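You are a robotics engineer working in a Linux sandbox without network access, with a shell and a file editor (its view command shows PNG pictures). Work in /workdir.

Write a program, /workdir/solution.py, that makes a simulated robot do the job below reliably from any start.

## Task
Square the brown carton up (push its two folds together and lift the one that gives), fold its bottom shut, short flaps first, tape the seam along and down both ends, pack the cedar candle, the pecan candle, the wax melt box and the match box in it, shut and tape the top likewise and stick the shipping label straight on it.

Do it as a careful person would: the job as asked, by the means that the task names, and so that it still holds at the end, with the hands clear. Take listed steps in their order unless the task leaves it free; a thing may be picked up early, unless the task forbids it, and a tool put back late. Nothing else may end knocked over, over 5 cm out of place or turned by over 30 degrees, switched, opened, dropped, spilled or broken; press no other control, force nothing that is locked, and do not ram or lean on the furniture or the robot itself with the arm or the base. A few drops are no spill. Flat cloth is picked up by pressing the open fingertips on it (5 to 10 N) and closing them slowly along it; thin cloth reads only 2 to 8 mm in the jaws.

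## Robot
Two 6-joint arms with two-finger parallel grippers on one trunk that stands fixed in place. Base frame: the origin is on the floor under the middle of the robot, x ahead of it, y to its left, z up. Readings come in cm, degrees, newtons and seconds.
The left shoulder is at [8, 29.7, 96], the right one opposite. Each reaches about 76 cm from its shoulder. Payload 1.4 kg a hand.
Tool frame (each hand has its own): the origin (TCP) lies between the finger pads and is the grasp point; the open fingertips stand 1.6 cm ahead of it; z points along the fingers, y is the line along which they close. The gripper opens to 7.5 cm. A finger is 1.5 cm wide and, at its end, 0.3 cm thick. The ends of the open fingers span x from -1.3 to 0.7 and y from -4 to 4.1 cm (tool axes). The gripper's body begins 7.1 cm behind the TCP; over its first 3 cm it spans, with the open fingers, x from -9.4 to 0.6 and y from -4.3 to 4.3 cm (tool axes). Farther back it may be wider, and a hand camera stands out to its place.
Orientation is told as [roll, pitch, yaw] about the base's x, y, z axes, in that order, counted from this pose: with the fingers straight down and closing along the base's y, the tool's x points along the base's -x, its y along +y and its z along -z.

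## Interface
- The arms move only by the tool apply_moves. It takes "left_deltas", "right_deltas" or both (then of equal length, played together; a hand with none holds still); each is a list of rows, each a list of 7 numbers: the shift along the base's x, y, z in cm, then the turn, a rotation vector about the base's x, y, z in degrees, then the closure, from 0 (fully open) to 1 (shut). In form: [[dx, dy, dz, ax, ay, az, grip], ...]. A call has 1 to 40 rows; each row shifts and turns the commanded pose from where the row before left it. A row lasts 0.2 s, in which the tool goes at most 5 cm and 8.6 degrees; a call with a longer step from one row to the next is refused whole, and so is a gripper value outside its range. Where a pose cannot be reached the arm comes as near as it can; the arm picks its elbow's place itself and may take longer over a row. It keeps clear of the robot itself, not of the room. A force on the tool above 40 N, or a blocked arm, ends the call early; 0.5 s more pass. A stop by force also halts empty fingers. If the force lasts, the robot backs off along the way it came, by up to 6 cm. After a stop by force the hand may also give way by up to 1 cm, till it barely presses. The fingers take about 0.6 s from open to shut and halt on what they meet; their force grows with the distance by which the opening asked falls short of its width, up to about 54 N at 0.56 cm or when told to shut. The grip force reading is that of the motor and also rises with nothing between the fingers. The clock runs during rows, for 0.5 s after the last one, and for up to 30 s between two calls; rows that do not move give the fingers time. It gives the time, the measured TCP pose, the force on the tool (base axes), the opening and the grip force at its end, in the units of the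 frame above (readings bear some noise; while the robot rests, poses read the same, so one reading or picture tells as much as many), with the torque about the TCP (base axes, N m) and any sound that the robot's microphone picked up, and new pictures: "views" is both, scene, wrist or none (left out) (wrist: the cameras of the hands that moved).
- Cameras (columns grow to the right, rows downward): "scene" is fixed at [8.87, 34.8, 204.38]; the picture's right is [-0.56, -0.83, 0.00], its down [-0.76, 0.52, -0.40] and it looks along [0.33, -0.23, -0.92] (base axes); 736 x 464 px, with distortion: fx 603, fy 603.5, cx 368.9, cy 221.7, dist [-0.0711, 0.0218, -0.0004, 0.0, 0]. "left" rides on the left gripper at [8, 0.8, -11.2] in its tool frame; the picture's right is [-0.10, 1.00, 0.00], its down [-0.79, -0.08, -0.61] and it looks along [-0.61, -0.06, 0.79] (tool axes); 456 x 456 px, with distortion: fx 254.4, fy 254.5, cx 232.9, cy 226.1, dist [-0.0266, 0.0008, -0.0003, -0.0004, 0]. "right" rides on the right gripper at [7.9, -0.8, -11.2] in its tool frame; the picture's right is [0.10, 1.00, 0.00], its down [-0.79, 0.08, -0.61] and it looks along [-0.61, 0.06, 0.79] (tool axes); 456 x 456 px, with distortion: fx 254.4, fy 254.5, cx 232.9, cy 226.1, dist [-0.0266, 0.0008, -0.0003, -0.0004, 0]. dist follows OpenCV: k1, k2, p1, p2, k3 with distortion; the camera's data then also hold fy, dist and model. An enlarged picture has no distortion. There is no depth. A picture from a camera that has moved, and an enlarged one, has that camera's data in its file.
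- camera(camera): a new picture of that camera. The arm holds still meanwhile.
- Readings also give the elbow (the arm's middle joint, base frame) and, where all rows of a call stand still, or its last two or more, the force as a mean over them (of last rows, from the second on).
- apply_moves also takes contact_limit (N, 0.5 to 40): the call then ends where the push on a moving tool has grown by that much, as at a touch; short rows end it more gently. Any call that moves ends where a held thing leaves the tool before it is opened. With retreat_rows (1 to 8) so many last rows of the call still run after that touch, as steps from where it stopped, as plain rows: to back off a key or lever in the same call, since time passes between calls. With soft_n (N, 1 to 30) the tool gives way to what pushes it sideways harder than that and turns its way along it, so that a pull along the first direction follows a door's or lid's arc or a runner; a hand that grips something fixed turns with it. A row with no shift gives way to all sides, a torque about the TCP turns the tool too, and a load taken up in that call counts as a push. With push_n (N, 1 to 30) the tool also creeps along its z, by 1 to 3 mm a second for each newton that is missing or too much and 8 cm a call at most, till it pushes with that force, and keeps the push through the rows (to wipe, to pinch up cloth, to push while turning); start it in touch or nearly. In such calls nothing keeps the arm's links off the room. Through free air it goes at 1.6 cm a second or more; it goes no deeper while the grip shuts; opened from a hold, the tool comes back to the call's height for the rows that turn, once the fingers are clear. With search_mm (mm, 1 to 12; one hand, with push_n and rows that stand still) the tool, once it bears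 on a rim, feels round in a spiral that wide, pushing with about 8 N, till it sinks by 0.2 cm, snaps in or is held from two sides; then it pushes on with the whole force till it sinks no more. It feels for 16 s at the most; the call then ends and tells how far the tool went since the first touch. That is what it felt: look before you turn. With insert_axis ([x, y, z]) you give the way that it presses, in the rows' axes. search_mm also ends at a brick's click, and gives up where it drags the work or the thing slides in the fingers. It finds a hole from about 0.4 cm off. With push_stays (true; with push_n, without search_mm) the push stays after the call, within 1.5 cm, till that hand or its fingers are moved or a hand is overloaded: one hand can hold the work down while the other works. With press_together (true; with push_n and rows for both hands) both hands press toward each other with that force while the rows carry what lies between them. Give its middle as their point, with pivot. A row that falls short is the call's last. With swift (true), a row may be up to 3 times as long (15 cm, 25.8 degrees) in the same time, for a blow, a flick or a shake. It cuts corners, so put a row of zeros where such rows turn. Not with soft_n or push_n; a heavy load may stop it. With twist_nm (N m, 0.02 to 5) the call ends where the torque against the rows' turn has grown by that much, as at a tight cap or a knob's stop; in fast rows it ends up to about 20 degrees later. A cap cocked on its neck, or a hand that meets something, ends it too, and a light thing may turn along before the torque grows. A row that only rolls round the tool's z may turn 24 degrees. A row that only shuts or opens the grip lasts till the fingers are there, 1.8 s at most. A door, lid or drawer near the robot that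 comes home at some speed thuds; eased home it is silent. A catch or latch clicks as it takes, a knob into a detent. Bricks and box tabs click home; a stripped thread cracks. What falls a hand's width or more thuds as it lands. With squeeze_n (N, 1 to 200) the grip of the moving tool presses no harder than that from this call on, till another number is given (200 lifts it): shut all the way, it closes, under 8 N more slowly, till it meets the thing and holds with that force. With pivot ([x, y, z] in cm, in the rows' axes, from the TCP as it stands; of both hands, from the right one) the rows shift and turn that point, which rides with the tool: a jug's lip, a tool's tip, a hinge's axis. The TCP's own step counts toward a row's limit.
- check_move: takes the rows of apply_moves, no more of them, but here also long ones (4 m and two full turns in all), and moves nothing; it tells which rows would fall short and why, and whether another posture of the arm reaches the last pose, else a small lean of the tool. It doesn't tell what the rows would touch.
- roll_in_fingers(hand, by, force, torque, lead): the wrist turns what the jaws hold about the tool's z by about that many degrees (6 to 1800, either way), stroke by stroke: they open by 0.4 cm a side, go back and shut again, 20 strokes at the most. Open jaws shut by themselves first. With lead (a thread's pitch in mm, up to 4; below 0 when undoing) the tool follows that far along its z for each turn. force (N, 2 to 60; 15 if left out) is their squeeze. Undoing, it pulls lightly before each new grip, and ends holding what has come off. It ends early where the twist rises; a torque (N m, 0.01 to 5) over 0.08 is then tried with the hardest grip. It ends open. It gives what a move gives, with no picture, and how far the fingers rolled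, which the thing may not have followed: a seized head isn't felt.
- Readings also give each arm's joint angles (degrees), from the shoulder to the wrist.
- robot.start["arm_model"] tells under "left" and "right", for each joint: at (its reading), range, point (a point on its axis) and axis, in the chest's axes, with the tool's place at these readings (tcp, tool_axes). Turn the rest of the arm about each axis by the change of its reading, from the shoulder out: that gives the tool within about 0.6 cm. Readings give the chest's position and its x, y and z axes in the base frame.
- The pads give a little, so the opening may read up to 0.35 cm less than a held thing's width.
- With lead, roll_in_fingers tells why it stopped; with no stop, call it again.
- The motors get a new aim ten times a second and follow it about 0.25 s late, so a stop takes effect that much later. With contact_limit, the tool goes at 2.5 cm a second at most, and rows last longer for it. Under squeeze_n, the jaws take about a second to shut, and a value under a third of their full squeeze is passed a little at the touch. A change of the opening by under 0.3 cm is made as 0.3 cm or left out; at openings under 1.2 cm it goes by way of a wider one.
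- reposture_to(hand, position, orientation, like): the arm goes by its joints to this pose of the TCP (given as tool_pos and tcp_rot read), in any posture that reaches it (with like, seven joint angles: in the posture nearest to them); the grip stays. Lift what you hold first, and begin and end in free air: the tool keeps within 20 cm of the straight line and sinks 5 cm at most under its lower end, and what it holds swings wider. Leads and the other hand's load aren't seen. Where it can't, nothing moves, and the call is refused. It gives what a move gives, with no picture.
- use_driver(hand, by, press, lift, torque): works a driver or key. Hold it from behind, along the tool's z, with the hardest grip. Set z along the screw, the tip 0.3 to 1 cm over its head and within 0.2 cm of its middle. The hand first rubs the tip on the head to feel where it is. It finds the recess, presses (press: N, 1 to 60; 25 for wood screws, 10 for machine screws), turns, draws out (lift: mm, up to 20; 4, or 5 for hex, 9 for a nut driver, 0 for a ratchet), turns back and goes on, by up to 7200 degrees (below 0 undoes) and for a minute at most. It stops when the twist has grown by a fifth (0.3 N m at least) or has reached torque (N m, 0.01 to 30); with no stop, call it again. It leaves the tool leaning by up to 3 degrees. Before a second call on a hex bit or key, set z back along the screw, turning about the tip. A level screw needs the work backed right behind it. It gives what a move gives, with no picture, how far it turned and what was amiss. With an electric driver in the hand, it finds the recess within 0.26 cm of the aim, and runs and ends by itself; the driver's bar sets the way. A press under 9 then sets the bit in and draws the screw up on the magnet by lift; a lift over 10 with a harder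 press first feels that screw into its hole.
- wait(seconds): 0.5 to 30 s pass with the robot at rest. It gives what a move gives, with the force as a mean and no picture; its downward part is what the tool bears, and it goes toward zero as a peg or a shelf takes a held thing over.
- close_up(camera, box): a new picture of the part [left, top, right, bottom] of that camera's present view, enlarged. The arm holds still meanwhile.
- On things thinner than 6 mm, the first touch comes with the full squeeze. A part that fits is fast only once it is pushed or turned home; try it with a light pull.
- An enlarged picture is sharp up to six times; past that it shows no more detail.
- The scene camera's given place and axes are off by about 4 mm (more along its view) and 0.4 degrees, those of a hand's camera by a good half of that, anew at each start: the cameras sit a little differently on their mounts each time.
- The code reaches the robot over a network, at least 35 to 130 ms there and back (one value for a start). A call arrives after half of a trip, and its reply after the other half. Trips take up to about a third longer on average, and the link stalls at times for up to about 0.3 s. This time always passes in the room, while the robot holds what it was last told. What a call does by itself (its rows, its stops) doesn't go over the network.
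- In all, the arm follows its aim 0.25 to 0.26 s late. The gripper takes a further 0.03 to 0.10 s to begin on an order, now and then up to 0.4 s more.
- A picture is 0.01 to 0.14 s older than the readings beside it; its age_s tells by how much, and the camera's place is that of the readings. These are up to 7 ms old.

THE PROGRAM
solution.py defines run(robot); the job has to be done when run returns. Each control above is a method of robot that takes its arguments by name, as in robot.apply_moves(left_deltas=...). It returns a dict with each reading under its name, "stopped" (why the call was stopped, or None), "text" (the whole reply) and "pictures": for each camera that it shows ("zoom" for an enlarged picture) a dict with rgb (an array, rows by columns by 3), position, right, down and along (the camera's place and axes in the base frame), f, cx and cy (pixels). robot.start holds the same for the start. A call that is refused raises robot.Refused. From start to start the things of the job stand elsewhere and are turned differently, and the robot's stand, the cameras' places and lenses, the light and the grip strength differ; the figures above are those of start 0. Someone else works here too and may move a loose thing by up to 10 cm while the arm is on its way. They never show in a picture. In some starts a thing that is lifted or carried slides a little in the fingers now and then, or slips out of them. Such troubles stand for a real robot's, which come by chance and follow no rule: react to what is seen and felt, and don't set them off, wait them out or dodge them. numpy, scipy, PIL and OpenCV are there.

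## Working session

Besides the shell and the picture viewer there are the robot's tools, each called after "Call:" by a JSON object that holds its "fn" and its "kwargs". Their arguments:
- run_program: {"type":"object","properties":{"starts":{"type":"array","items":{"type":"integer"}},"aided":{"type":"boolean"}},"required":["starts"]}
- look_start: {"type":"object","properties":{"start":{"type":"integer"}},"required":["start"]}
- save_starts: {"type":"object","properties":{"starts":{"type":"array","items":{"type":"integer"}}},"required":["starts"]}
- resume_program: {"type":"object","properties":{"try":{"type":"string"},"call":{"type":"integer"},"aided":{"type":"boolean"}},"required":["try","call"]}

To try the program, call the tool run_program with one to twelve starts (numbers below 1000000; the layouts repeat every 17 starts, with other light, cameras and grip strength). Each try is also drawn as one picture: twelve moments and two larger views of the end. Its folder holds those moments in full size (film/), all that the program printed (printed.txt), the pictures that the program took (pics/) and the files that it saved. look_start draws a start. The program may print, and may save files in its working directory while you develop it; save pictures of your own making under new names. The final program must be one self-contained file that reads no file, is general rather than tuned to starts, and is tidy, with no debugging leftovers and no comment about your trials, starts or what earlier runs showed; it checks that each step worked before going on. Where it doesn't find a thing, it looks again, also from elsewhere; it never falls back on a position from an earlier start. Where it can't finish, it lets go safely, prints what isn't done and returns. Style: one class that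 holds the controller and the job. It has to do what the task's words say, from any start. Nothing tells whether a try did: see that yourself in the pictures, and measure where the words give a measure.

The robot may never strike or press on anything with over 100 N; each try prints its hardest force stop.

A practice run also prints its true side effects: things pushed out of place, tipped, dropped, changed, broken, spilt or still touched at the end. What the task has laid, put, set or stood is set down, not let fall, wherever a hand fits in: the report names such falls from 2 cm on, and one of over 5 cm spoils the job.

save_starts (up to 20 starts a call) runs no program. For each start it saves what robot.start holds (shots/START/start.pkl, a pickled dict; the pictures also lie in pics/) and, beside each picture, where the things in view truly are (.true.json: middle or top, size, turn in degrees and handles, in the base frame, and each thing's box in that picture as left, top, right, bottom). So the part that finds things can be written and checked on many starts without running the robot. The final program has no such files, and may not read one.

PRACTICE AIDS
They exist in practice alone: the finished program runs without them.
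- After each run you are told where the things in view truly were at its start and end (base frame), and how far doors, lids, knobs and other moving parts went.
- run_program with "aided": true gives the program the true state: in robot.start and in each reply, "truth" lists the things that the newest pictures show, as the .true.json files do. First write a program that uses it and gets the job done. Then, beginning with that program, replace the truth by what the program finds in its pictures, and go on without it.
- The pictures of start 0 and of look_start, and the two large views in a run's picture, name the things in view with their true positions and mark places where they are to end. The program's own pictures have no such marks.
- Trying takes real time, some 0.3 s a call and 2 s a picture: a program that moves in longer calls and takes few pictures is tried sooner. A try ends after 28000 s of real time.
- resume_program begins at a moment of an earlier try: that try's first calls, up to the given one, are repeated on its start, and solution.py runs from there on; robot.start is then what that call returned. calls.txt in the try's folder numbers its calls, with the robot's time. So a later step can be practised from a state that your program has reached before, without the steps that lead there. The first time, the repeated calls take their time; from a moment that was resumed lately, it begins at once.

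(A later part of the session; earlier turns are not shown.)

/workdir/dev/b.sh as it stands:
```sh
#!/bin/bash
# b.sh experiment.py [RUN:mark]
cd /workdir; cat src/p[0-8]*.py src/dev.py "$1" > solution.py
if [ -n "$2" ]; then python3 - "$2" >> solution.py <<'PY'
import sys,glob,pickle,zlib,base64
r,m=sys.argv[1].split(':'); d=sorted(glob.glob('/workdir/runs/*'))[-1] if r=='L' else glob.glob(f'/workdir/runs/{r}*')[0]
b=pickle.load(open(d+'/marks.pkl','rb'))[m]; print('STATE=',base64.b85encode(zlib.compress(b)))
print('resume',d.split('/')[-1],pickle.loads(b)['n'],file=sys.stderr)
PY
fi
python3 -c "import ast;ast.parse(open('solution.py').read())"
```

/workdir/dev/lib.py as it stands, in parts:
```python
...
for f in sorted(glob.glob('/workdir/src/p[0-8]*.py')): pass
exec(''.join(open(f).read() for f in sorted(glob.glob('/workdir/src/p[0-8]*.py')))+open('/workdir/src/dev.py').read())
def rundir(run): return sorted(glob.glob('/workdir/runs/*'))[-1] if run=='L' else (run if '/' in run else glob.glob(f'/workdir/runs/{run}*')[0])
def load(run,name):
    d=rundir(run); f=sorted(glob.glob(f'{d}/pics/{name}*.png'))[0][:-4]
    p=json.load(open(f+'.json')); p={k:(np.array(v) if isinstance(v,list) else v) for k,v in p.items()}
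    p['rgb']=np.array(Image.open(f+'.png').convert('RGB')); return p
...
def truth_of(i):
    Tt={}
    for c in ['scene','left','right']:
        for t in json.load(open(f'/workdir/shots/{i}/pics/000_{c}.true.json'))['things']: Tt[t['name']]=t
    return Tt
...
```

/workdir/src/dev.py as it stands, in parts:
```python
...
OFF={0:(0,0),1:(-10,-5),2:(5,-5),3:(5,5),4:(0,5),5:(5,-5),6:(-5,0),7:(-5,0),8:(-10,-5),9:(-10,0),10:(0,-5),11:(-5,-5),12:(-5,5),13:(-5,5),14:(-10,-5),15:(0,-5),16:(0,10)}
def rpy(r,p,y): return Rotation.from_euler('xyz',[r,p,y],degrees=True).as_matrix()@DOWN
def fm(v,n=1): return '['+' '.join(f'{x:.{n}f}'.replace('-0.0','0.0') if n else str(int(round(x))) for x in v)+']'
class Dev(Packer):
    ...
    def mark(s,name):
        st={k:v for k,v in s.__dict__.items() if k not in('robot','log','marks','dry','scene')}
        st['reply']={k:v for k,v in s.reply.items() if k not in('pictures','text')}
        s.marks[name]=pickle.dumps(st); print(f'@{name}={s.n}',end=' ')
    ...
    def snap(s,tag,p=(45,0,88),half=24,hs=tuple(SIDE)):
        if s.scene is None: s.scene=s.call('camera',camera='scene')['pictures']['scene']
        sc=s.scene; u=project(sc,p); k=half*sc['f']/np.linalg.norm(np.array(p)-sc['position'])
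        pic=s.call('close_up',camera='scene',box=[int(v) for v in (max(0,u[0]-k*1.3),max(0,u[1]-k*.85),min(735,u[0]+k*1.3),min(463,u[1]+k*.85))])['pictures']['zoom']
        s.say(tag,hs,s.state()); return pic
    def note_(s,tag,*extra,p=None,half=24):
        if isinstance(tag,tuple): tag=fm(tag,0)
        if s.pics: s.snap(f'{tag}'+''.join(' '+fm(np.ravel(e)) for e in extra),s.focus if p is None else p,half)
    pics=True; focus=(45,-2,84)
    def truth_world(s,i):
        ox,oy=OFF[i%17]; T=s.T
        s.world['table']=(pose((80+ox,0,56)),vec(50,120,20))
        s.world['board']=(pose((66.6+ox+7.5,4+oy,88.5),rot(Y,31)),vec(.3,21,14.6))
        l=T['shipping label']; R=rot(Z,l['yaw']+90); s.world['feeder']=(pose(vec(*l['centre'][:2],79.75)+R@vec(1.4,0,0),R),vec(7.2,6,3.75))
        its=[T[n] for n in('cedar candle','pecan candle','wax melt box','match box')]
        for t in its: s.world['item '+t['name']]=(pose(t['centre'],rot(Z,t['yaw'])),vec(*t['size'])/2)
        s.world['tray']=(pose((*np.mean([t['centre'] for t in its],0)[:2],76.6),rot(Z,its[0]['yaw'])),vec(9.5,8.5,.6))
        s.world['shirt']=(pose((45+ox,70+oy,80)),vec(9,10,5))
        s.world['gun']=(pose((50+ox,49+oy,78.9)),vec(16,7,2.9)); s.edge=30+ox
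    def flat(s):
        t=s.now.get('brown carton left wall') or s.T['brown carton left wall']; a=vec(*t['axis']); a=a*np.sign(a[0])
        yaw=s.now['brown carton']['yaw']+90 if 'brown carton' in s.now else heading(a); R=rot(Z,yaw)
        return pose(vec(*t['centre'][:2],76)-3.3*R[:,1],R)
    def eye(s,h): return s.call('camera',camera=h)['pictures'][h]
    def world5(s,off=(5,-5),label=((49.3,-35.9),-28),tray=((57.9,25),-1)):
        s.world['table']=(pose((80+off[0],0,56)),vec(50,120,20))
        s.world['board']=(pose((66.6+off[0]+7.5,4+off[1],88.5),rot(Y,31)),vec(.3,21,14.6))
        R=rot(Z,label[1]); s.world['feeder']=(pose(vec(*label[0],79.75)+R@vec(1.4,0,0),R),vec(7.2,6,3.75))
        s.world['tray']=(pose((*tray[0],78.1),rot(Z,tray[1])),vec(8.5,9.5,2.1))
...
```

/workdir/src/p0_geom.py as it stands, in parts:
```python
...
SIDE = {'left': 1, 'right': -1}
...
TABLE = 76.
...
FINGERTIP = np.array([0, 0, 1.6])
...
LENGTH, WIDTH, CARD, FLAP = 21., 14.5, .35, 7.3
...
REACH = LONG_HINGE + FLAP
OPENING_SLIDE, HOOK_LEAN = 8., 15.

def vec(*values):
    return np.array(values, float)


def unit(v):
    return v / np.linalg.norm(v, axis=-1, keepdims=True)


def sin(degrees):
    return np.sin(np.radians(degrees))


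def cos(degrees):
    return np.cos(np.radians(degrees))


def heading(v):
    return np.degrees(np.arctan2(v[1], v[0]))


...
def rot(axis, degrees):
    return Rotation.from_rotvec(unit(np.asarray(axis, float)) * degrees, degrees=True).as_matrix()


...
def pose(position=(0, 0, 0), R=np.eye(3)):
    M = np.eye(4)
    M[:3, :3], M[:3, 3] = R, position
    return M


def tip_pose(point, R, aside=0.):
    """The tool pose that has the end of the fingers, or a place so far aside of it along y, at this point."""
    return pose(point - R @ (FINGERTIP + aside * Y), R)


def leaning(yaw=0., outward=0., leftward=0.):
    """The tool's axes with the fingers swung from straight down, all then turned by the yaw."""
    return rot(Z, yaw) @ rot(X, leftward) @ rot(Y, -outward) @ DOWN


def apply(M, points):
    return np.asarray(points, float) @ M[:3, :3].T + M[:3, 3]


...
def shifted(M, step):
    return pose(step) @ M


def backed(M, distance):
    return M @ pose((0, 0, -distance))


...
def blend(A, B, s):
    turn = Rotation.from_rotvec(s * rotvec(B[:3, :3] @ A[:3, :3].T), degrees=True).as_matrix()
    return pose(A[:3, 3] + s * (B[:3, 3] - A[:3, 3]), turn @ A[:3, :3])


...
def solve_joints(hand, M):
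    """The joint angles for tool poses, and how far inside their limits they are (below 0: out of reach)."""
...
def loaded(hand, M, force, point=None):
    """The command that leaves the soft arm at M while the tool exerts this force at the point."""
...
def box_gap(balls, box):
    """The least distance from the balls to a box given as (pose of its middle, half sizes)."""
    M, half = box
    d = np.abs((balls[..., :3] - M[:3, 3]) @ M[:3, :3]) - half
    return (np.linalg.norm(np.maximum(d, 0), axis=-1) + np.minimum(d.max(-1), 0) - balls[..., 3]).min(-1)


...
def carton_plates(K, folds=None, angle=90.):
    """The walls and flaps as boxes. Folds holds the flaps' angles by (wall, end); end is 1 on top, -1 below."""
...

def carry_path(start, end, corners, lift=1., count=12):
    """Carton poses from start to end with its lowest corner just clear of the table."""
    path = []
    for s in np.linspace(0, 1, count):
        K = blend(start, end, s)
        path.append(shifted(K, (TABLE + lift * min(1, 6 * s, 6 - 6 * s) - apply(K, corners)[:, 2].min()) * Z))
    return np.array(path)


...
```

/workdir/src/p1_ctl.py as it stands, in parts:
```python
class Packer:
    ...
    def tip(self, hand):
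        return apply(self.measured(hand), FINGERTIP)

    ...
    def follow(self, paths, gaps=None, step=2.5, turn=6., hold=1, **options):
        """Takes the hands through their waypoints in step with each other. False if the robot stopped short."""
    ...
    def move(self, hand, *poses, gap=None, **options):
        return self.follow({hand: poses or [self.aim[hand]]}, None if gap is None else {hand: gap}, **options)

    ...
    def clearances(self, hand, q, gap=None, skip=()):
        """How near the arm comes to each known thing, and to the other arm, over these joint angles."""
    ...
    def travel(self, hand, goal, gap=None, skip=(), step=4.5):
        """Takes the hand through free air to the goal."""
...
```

View /workdir/start0/pics/000_scene.png

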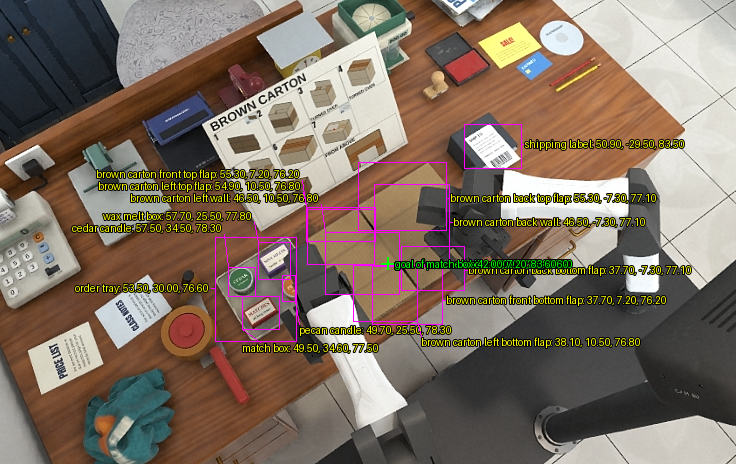

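```bash
cd /workdir && cat dev/e4.py; cat dev/e10.py; ls runs; python3 - <<'E'
import json
for t in json.load(open('shots/0/pics/000_scene.true.json'))['things']: print(t)
E
```

```text
def run(robot):
    c=Ctl(robot)
    C=T((46.2,3.0,76),rot(Z,-2)); Rc=C[:3,:3]; u=Rc[:,1]
    P=lambda v,y,z: ap(C,(v,y,z)); Q=lambda p: ap(inv(C),p)
    RL=Rc@rot(X,-27)@rot(Y,-5)@R0; RR=Rc@rot(X,0)@rot(Y,-5)@R0
    c.path(left=tip(P(0,11.5,10),RL),right=tip(P(0,-26.5,12),RR),gl=1,gr=1)
    c.path(left=tip(P(0,11.5,-1.5),RL),right=tip(P(0,-26.5,-1.5),RR),v=1.5,hold=2)
    zl=Q(at(c,'left'))[2]; zr=Q(at(c,'right'))[2]
    if type(robot).__name__=='Dry':
        zl=zr=0; globals()['loaded']=lambda h,M,*a: M
    pl=P(0,11.2,zl)
    for F,z in ((3,0),(6,0),(6,2),(27,2),(16,3.5)):
        pr=P(0,-24.6,zr+z)
        ok=c.path(left=loaded('left',tip(pl,RL),-F*u-10*Z,pl),right=loaded('right',tip(pr,RR),F*u,pr),v=.7,w=2,hold=1)
    snap(c,f'F{F}',(45,-3,80))
    def poses(th,F):
        t=np.radians(th); s=np.interp(th,[50,90],[0,9])
        pl=P(0,11.4-s,zl+np.interp(th,[45,55],[0,.6])); pr=P(0,11.4-s-21.8-14.5*np.cos(t),zr+14.5*np.sin(t)-.3)
        d=unit(pl-pr); Rl=Rc@rot(X,-np.clip(th-55,27,55))@rot(Y,-5)@R0
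        Rr=Rc@rot(X,-np.interp(th,[15,90],[0,20]))@rot(Y,-np.interp(th,[15,90],[5,12]))@R0
        return loaded('left',tip(pl,Rl),-F*d[1]*u-np.interp(th,[35,50],[10,0])*Z,pl),loaded('right',tip(pr,Rr),F*d,pr)
    Fo=lambda a: np.interp(a,[15,30,50,70,90],[16,14,10,7,5])
    cur=15
    for th in (30,45,60,75,90):
        L,R=zip(*[poses(a,Fo(a)) for a in np.linspace(cur,th,5)[1:]]); c.path(left=L,right=R,v=1,w=3,hold=1); snap(c,f'th{th}',(45,-3,80)); cur=th
    for th,F in ((75,0),(60,0),(90,4),(110,4),(90,0),(75,-1)):
        L,R=zip(*[poses(a,F) for a in np.linspace(cur,th,5)[1:]]); c.path(left=L,right=R,v=1,w=3,hold=1); snap(c,f'th{th} F{F}',(45,-3,80)); cur=th
    c.robot.wait(seconds=20); snap(c,'wait',(45,-3,80))
def experiment(c):
    C=pose((49,2,77.2),rot(Z,70)); G=G2(); del c.world['carton']
    def at(s,h,g,F=(0,0)):
        M=gunat(C@pose(R=rot(X,4)),s,h,g); return loaded('left',M@G,C[:3,0]*F[0]-Z*F[1],apply(M,ROLLER))
    def rep(tag):
        r=apply(inverse(C)@c.measured('left')@inverse(G),ROLLER); pic=c.snap('',(49,2,80),15,[])
        g=c.now.get('red tape gun') or c.T.get('red tape gun')
        print(c.n,tag,'roller',fm(r),'F',fm(C[:3,:3].T@c.force('left')),g['tilt'],[ (n,{k:v for k,v in t.items() if k not in('name','box')}) for n,t in c.now.items() if 'tape' in n and 'gun' not in n])
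    c.travel('right',pose((25,-42,98),rpy(0,-10,0)))
    c.move('left',at(-10,1.2,0),at(-10,1.2,0,(0,14)),step=.7,hold=5); rep('press')
    c.move('left',at(-3,1.2,0,(0,14)),step=.5,hold=2); rep('go')
    c.move('left',at(-3,1.2,38,(0,8)),step=.7,turn=3,hold=5); rep('tilt')
    c.move('left',at(4,1.2,38,(0,8)),step=.5,hold=2); rep('go')
    c.move('left',at(4,1.2,50,(0,8)),step=.7,turn=3,hold=5); rep('tilt')
    c.move('left',at(4,1.2,10,(0,8)),at(10,1.2,0,(0,8)),step=.7,turn=3,hold=2); rep('go')
    c.move('left',at(10,8,0),step=.7,hold=2); rep('up')
002_start0
003_start0
004_start3
005_start0
006_start0
007_start0
008_start0
009_start7
010_start9
011_start5
012_start5
013_start5
014_start5
015_start5
016_start5
017_start5
018_start5
019_start5
020_start5
021_start5
022_start5
023_start8
024_start5
025_start5
{'name': 'brown carton', 'centre': [46.5, 7.2, 76.2], 'size': [21.0, 10.1, 0.4], 'yaw': -90.0, 'tilt': 0, 'foot_top_z': [76.0, 76.3]}
{'name': 'cedar candle', 'centre': [57.5, 34.5, 78.3], 'size': [5.4, 5.4, 3.8], 'yaw': -90.0, 'tilt': 0, 'foot_top_z': [76.4, 80.2], 'box': [228, 267, 255, 296]}
{'name': 'brown carton inside', 'top': [42.0, 7.2, 83.6], 'size': [19.8, 13.3], 'yaw': -90.0}
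{'name': 'pecan candle', 'centre': [49.7, 25.5, 78.3], 'size': [5.4, 5.4, 3.8], 'yaw': -90.0, 'tilt': 0, 'foot_top_z': [76.4, 80.2], 'box': [282, 275, 295, 301]}
{'name': 'wax melt box', 'centre': [57.7, 25.5, 77.8], 'size': [7.0, 4.8, 2.8], 'yaw': -90.0, 'tilt': 0, 'foot_top_z': [76.4, 79.2], 'box': [258, 242, 290, 279]}
{'name': 'match box', 'centre': [49.5, 34.6, 77.5], 'size': [6.6, 4.0, 2.2], 'yaw': -90.0, 'tilt': 0, 'foot_top_z': [76.4, 78.6], 'box': [242, 296, 279, 329]}
{'name': 'shipping label', 'centre': [50.9, -29.5, 83.5], 'size': [7.6, 11.4, 0.0], 'yaw': -90.0, 'tilt': 0, 'foot_top_z': [83.4, 83.6], 'box': [464, 124, 521, 168]}
{'name': 'brown carton back bottom flap', 'centre': [37.7, -7.3, 77.1], 'handles': [[34.9, -10.7, 77.1]], 'moves': 'turns', 'axis': [0.0, -1.0, 0.0], 'pivot': [41.4, -7.3, 77.1], 'now': 0.0, 'shut_open': [90.0, 0.0], 'box': [401, 246, 464, 290]}
{'name': 'brown carton front bottom flap', 'centre': [37.7, 7.2, 76.2], 'handles': [[34.9, 10.6, 76.2]], 'moves': 'turns', 'axis': [0.0, 1.0, 0.0], 'pivot': [41.4, 7.2, 76.2], 'now': 0.0, 'shut_open': [90.0, 0.0], 'box': [372, 265, 442, 324]}
{'name': 'brown carton left bottom flap', 'centre': [38.1, 10.5, 76.8], 'handles': [[35.3, 8.1, 76.9]], 'moves': 'turns', 'axis': [0.0, -1.0, 0.03], 'pivot': [41.8, 10.5, 76.8], 'now': 0.0, 'shut_open': [90.0, 0.0], 'box': [353, 265, 417, 321]}
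{'name': 'brown carton back wall', 'centre': [46.5, -7.3, 77.1], 'moves': 'turns', 'axis': [-1.0, 0.0, 0.0], 'pivot': [46.5, -17.8, 76.9], 'now': 178.0, 'shut_open': [90.0, 0.0], 'box': [374, 184, 449, 266]}
{'name': 'brown carton left wall', 'centre': [46.5, 10.5, 76.8], 'moves': 'turns', 'axis': [-1.0, 0.0, 0.0], 'pivot': [46.5, 3.2, 76.9], 'now': 2.0, 'shut_open': [90.0, 0.0], 'box': [325, 232, 399, 294]}
{'name': 'order tray', 'centre': [53.5, 30.0, 76.6], 'size': [19.0, 17.0, 1.2], 'yaw': -90.0, 'tilt': 0, 'foot_top_z': [76.0, 77.2], 'box': [215, 237, 296, 341]}
{'name': 'brown carton back top flap', 'centre': [55.3, -7.3, 77.1], 'handles': [[58.1, -7.3, 77.1]], 'moves': 'turns', 'axis': [0.0, 1.0, 0.0], 'pivot': [51.6, -7.3, 77.1], 'now': 0.0, 'shut_open': [90.0, 0.0], 'box': [358, 162, 446, 230]}
{'name': 'brown carton left top flap', 'centre': [54.9, 10.5, 76.8], 'handles': [[57.7, 10.4, 76.8]], 'moves': 'turns', 'axis': [0.0, 1.0, -0.03], 'pivot': [51.2, 10.5, 76.8], 'now': 0.0, 'shut_open': [90.0, 0.0], 'box': [307, 209, 374, 264]}
{'name': 'brown carton front top flap', 'centre': [55.3, 7.2, 76.2], 'handles': [[58.1, 7.2, 76.2]], 'moves': 'turns', 'axis': [0.0, -1.0, 0.0], 'pivot': [51.6, 7.2, 76.2], 'now': 0.0, 'shut_open': [90.0, 0.0], 'box': [306, 207, 375, 241]}
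```

View /workdir/dev/board.png

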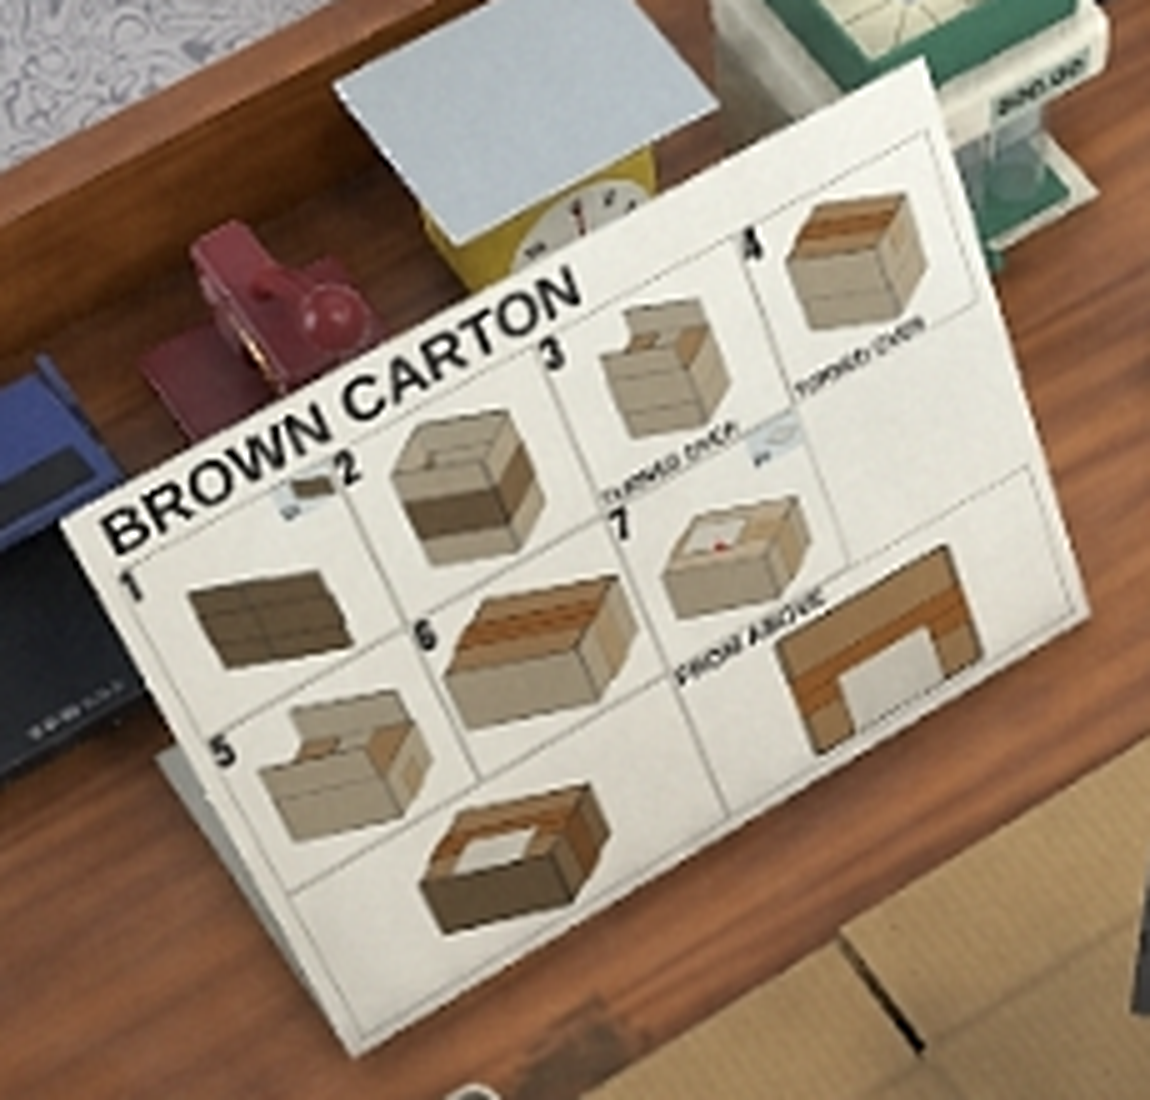

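```bash
cd /workdir && cat > dev/s3.py <<'E'
exec(open('/workdir/dev/lib.py').read())
class R0:
    def __init__(s,i):
        s.start=pickle.load(open(f'/workdir/shots/{i}/start.pkl','rb')); s.start['truth']=list(truth_of(i).values())
if __name__=='__main__':
  for i in range(17):
    c=Dev(R0(i)); c.truth_world(i); F=c.flat(); yaw=heading(F[:,0])
    out=f'{i:2d} F{fm(F[:2,3])} {yaw:4.0f} edge{c.edge} '
    for hand,y0,leans in (('left',11.2+1,(-27,)),('right',-25.4-1,(0,))):
        best=[]
        for x in (-3,0,3):
            for o in (-10,0,10,20,30):
                for l in leans:
                    M=tip_pose(apply(F,(x,y0,0)),leaning(yaw,o,l))
                    q,m=solve_joints(hand,np.array([M,shifted(M,6*Z)]))
                    n=c.clearances(hand,q,0,skip=('arm','table','tray'))
                    n['j']=m.min()/4; k=min(n,key=n.get); best.append((n[k],x,o,k,c.clearances(hand,q,0)['tray']))
        b=max(best); out+=f'| {hand} {b[0]:.1f} x{b[1]} o{b[2]} {b[3]} tray{b[4]:.1f}'
    print(out)
E
python3 dev/s3.py
```

```text
 0 F[46.5 7.2]    0 edge30 | left 2.2 x-3 o30 item pecan candle tray1.0| right 2.1 x-3 o30 feeder tray36.4
 1 F[36.5 2.2]    0 edge20 | left 1.1 x-3 o20 item pecan candle tray0.7| right 1.6 x-3 o20 feeder tray36.3
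 2 F[52.0 3.2]  -12 edge35 | left -0.1 x-3 o20 item pecan candle tray-0.4| right 2.8 x-3 o30 feeder tray35.2
 3 F[47.3 10.6]   -5 edge35 | left 4.0 x-3 o30 item pecan candle tray4.0| right 3.8 x-3 o30 feeder tray39.3
 4 F[49.1 11.2]   -9 edge30 | left 1.0 x3 o10 item wax melt box tray1.2| right 1.9 x-3 o30 feeder tray36.1
 5 F[46.2 3.0]   -2 edge35 | left 4.9 x-3 o30 item pecan candle tray5.0| right 3.2 x-3 o30 feeder tray36.4
 6 F[37.4 6.2]    3 edge25 | left 1.9 x-3 o20 robot tray2.8| right 2.2 x-3 o30 feeder tray37.6
 7 F[38.0 6.0]   18 edge25 | left 3.5 x3 o30 robot tray2.8| right 4.5 x3 o0 feeder tray32.9
 8 F[39.0 -0.3]   -7 edge20 | left 3.2 x3 o-10 board tray0.9| right 0.3 x3 o0 feeder tray36.4
 9 F[36.5 6.6]  -12 edge20 | left 0.8 x3 o10 item wax melt box tray1.2| right 1.1 x3 o30 robot tray36.1
10 F[48.8 3.5]    4 edge30 | left 2.2 x-3 o30 item wax melt box tray1.9| right -1.1 x0 o0 feeder tray35.3
11 F[39.1 0.0]    9 edge25 | left 3.7 x0 o30 robot tray4.0| right -1.1 x3 o-10 feeder tray36.2
12 F[43.2 10.8]   11 edge25 | left 4.4 x-3 o30 item wax melt box tray5.0| right -0.5 x-3 o20 feeder tray37.6
13 F[38.6 8.8]    9 edge25 | left 3.2 x0 o30 robot tray3.7| right 0.5 x-3 o30 feeder tray40.6
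14 F[37.9 0.6]    4 edge20 | left 0.5 x-3 o0 item match box tray0.5| right 0.6 x3 o-10 feeder tray35.5
15 F[42.7 1.0]   24 edge30 | left 2.6 x0 o30 item cedar candle tray2.8| right 1.9 x3 o10 feeder tray33.6
16 F[46.5 17.2]    0 edge30 | left 2.2 x-3 o30 item pecan candle tray1.0| right 2.1 x-3 o30 feeder tray36.4
```

```bash
cd /workdir && cat > src/p3_open.py <<'E'

    # ---- squaring the carton up

    def best(self, options, score, what):
        """The option with the highest score, which is its room in cm."""
        room, choice = max(((score(option), k) for k, option in enumerate(options)))
        self.log_(what, options[choice], room)
        if room < -1:
            raise RuntimeError(f'no room to {what}')
        return options[choice]

    def fold_pose(self, hand, flat, angle, stance, standoff=0., lean=None):
        """The pose of a shut hand at its fold of the carton, whose short walls stand at this angle."""
        along, outward = stance
        if hand == 'left':
            point = (along, LENGTH / 2 + .8 + standoff, np.interp(angle, [45, 55], [0, .5]))
            usual = -np.clip(angle - 62, 27, 45)
        else:
            point = (along, -LENGTH / 2 - WIDTH * cos(angle) - standoff, max(0, WIDTH * sin(angle) - .4))
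            usual = -np.interp(angle, [15, 90], [0, 18])
        return tip_pose(apply(flat, point), leaning(heading(flat[:, 0]), outward, usual if lean is None else lean))

    def hook_pose(self, flat, angle, outward):
        """The pose of the open right hand with one finger on top of the carton and one against its right wall."""
        drop = 7.5 * sin(HOOK_LEAN)
        along = -LENGTH / 2 - WIDTH * cos(angle) - .4 + (drop - .3) / np.tan(np.radians(max(angle, 90)))
        point = apply(flat, (0, along, WIDTH * sin(angle) + .7 - drop))
        return tip_pose(point, leaning(heading(flat[:, 0]), outward, HOOK_LEAN), -3.75)

    def opening_place(self, flat):
        """Where the carton has room to be raised and bent over, near where it lies."""
        def room(frame):
            clear = min(box_gap(np.c_[points, 0 * points[:, 0]], box)
                        for points in (plate_points(carton_plates(lying(frame, a), angle=a)) for a in (60, OVERBEND))
                        for name, box in self.world.items() if not name.startswith(('table', 'carton')))
            hook = [self.hook_pose(frame, angle, 20) for angle in (50, 90, OVERBEND)]
            return (min(3, clear, self.room('right', hook, 7.5, ('arm', 'table', 'carton')))
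                    - .02 * np.linalg.norm(frame[:2, 3] - self.bench[:2]))
        frames = [pose((self.bench[0] + x, self.bench[1] + y, TABLE), rot(Z, yaw)) for x in (-3, 0, 3)
                  for y in (-6, -3, 0, 3) for yaw in (0, heading(flat[:, 0]) / 2)]
        return self.best(frames, room, 'open the carton')

    def raise_walls(self, flat, goal):
        """Pushes the two folds together, lifts the right one, and takes the carton to the goal as it rises."""
        across, skip = flat[:3, 1], ('arm', 'table', 'carton')

        def rooms(option):
            along, shift = option
            moved, found = shifted(flat, shift * across), {}
            for hand, lean in (('left', -24), ('right', -15)):
                entries = {outward: self.fold_pose(hand, flat, 0, (along, outward), .8, lean) for outward in (0, 10, 20, 30)}
                found[hand] = max((min(2.5, self.room(hand, [shifted(entry, 6 * Z), entry, self.fold_pose(
                    hand, moved, 0, (along, outward))], 0, skip)) - .01 * abs(outward - 12), outward, entry)
                    for outward, entry in entries.items())
            return found

        along, shift = self.best(list(itertools.product((-2.5, 0, 2.5), (-1.5, 0, 1.5, 3))), lambda option: min(
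            found[0] for found in rooms(option).values()) - .1 * np.abs(option).sum(), 'reach the folds')
        found = rooms((along, shift))
        for hand, (_, _, entry) in found.items():
            self.travel(hand, shifted(entry, 6 * Z), gap=0)
        self.follow({hand: [shifted(entry, -1.2 * Z)] for hand, (_, _, entry) in found.items()}, step=1.5, hold=2)
        floor = {hand: self.tip(hand)[2] - TABLE for hand in SIDE}
        self.note_('floor', list(floor.values()))
        start = shifted(flat, shift * across)

        def pushing(angle, push, lift=0.):
            frame = blend(start, goal, np.interp(angle, [35, 90], [0, 1]))
            poses = {hand: shifted(self.fold_pose(hand, frame, angle, (along, np.interp(
                angle, [20, 90], [found[hand][1], 18]))), floor[hand] * Z) for hand in SIDE}
            poses['right'] = shifted(poses['right'], lift * Z)
            line = unit(apply(poses['left'], FINGERTIP) - apply(poses['right'], FINGERTIP))
            stay = np.interp(angle, [35, 50], [10, 0])
            return (loaded('left', poses['left'], -push * line * (1, 1, 0) - stay * Z),
                    loaded('right', poses['right'], push * line))

        def run(*states, **options):
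            self.follow(dict(zip(SIDE, zip(*(pushing(*state) for state in states)))), **options)
            self.note_(states[-1], np.linalg.norm(self.tip('left') - self.tip('right')))

        run((0, 3), (0, 6), (0, 6, 2), step=.7, turn=2)
        for push in (16, 20, 24, 28):
            run((0, push, 2), step=.7, turn=2)
        run((14, 18), step=.7, turn=2)
        run((30, 14), step=.7, turn=2)
        run((50, 10), (60, 8.5), (70, 7), (80, 6), (90, 5), step=1, turn=3)
        self.follow({'right': [pushing(angle, 0)[1] for angle in (75, 60)]}, step=1.5, turn=3)
        self.move('right', shifted(self.aim['right'], 5 * Z - 4 * goal[:3, 1]))
        self.note_('rest')
        return floor, along

    def bend_over(self, flat, floor, along):
        """Bends the carton well past square, so that it springs back to square."""
        across = flat[:3, 1]
        hooked = lambda angle, push, press: loaded('right', shifted(self.hook_pose(flat, angle, 20), floor['right'] * Z),
                                                   push * across - press * Z)
        stop = lambda angle, push: loaded('left', shifted(self.fold_pose('left', flat, angle, (along, 18)),
                                                          floor['left'] * Z), -push * across)
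        self.move('right', shifted(hooked(50, -2, 0), 5 * Z), gap=7.5)
        states = ((50, -2, 1), (55, 2, 2), (65, 3, 2), (75, 4, 3), (90, 5, 4), (100, 4, 6), (108, 3, 9))
        for part in (states[:1], states[1:4], states[4:]):
            self.follow({'right': [hooked(*state) for state in part],
                         'left': [stop(angle, max(push, 0)) for angle, push, _ in part]}, step=1, turn=3)
            self.note_(part[-1])
        self.move('right', hooked(112, 2, 11), step=1)
        self.move('left', backed(self.aim['left'], 16))
        self.note_('left off')
        self.move('right', hooked(125, 1, 9), hooked(140, 0, 8), hooked(OVERBEND, 0, 7), step=1, hold=3)
        self.note_('bent')
        self.move('right', hooked(135, 0, 4), hooked(120, 0, 2), hooked(105, -1, 0), hooked(90, -2, 0), step=1)
        self.move('right', shifted(self.aim['right'], 6 * Z - 2 * across))
        self.note_('off')
E
python3 - <<'E'
import re
s=open('/workdir/src/p0_geom.py').read()
s=s.replace("OPENING_SLIDE, HOOK_LEAN = 8., 15.","OVERBEND, HOOK_LEAN = 150., 15.")
s=s.replace('''def carry_path(''','''def plate_points(plates):
    grid = np.array([(x, 0, z) for x in np.linspace(-1, 1, 7) for z in (-1, 0, 1)])
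    return np.concatenate([apply(M, grid * half) for M, half in plates.values()])


def lying(flat, angle):
    """The carton's pose while it lies on its front wall, whose frame has x toward the top flaps."""
    return flat @ pose((0, -WIDTH / 2 * cos(angle), CARD + WIDTH / 2 * sin(angle)), np.column_stack([Y, Z, X]))


def carry_path(''')
open('/workdir/src/p0_geom.py','w').write(s)
s=open('/workdir/src/dev.py').read()
s=s.replace("    pics=True;","    def log_(s,what,o,room):\n        o=np.array(o,float); print(f'<{what}:',(fm(o[:3,3])+f'{heading(o[:,0]):.0f}') if o.shape==(4,4) else fm(o.ravel(),0),f'{room:.1f}>',end=' ')\n    pics=True;")
s=s.replace("s.edge=30+ox","s.edge=30+ox; s.bench=vec(np.interp(ox,[-10,5],[42,48]),oy*.7-1,76)")
s=s.replace("    def world5(",'''    def find_start(s):
        l=s.T['shipping label']['centre']
        return min(range(17),key=lambda i:np.linalg.norm(vec(*LABELS[i])-l[:2]))
    def world5(''')
open('/workdir/src/dev.py','w').write(s)
exec(open('/workdir/dev/lib.py').read())
L=[tuple(truth_of(i)['shipping label']['centre'][:2]) for i in range(17)]
print(L)
s=s.replace("def rpy(","LABELS="+repr(L).replace(' ','')+"\ndef rpy(")
open('/workdir/src/dev.py','w').write(s)
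E
cat > dev/e13.py <<'E'
def experiment(c):
    c.truth_world(c.find_start()); F=c.flat()
    c.world['carton']=(F@pose((0,-7.2,.6)),vec(12.4,17.8,.6))
    goal=c.opening_place(F); c.focus=goal[:3,3]+8*Z
    r=c.raise_walls(F,goal); c.r=(goal,*r); c.mark('raised')
    c.bend_over(*c.r); c.mark('open')
E
dev/b.sh dev/e13.py; for i in 5 8 2 10 14 15; do python3 dev/dry.py $i -v | grep -o '<[^>]*>\|^[0-9]*:.*' | sed 's/[lr]:\(table\|carton\)=[-0-9.]* *//g' | tr '\n' ' '; echo; done
```

```text
[(50.9, -29.5), (40.9, -34.5), (54.4, -29.1), (53.7, -23.6), (48.6, -24.2), (49.3, -35.9), (45.6, -27.3), (40.5, -33.5), (34.3, -35.1), (39.3, -30.5), (50.9, -29.9), (41.3, -33.6), (47.6, -23.4), (44.9, -26.5), (34.1, -33.3), (46.9, -34.2), (50.9, -19.5)]
<open the carton: [45.0 -7.5 76.0]-1 2.9> <reach the folds: [-2 0] 2.2> 
<open the carton: [39.0 -7.5 76.0]0 2.7> <reach the folds: [2 0] -0.0> 
<open the carton: [45.0 -4.5 76.0]0 2.7> <reach the folds: [0 0] -0.3> 
<open the carton: [43.0 -4.5 76.0]0 2.8> <reach the folds: [0 2] 0.3> 
<open the carton: [39.0 -4.5 76.0]2 2.3> <reach the folds: [0 0] 0.2> 
<open the carton: [46.0 -4.5 76.0]12 3.0> <reach the folds: [0 2] 2.0> 
```

```bash
cd /workdir && cat > dev/d.sh <<'E'
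#!/bin/bash
# dry runs, hiding table/carton presses
for i in "$@"; do echo -n "$i: "; python3 /workdir/dev/dry.py $i 2>&1 | tail -3 | sed -E 's/[lr]:(table|carton[a-z 1-]*)=[-0-9.]* *//g; s/[0-9]+:\| //g'; done
E
chmod +x dev/d.sh; dev/d.sh 5 8 2 10
```

```text
5: 33:(39 calls)
8: 3:l:tray=0.3 | 6:l:tray=-1.0 | 8:l:tray=-0.6 | 33:(39 calls)
2: 3:l:item pecan candle=-1.1 l:tray=-0.3 | 6:l:item pecan candle=-2.7 l:tray=-1.6 l:item wax melt box=-1.1 r:feeder=0.4 | 8:l:item pecan candle=-1.3 l:item wax melt box=-0.2 l:tray=-1.1 | 10:l:tray=0.5 | 18:l:tray=-0.3 | 33:(39 calls)
10: 2:r:feeder=0.3 | 3:l:item wax melt box=0.3 r:feeder=0.0 | 6:l:item wax melt box=-1.8 l:tray=-1.2 r:feeder=0.1 | 8:l:item wax melt box=-1.2 l:tray=-0.5 | 18:l:item wax melt box=0.0 | 33:(39 calls)
```

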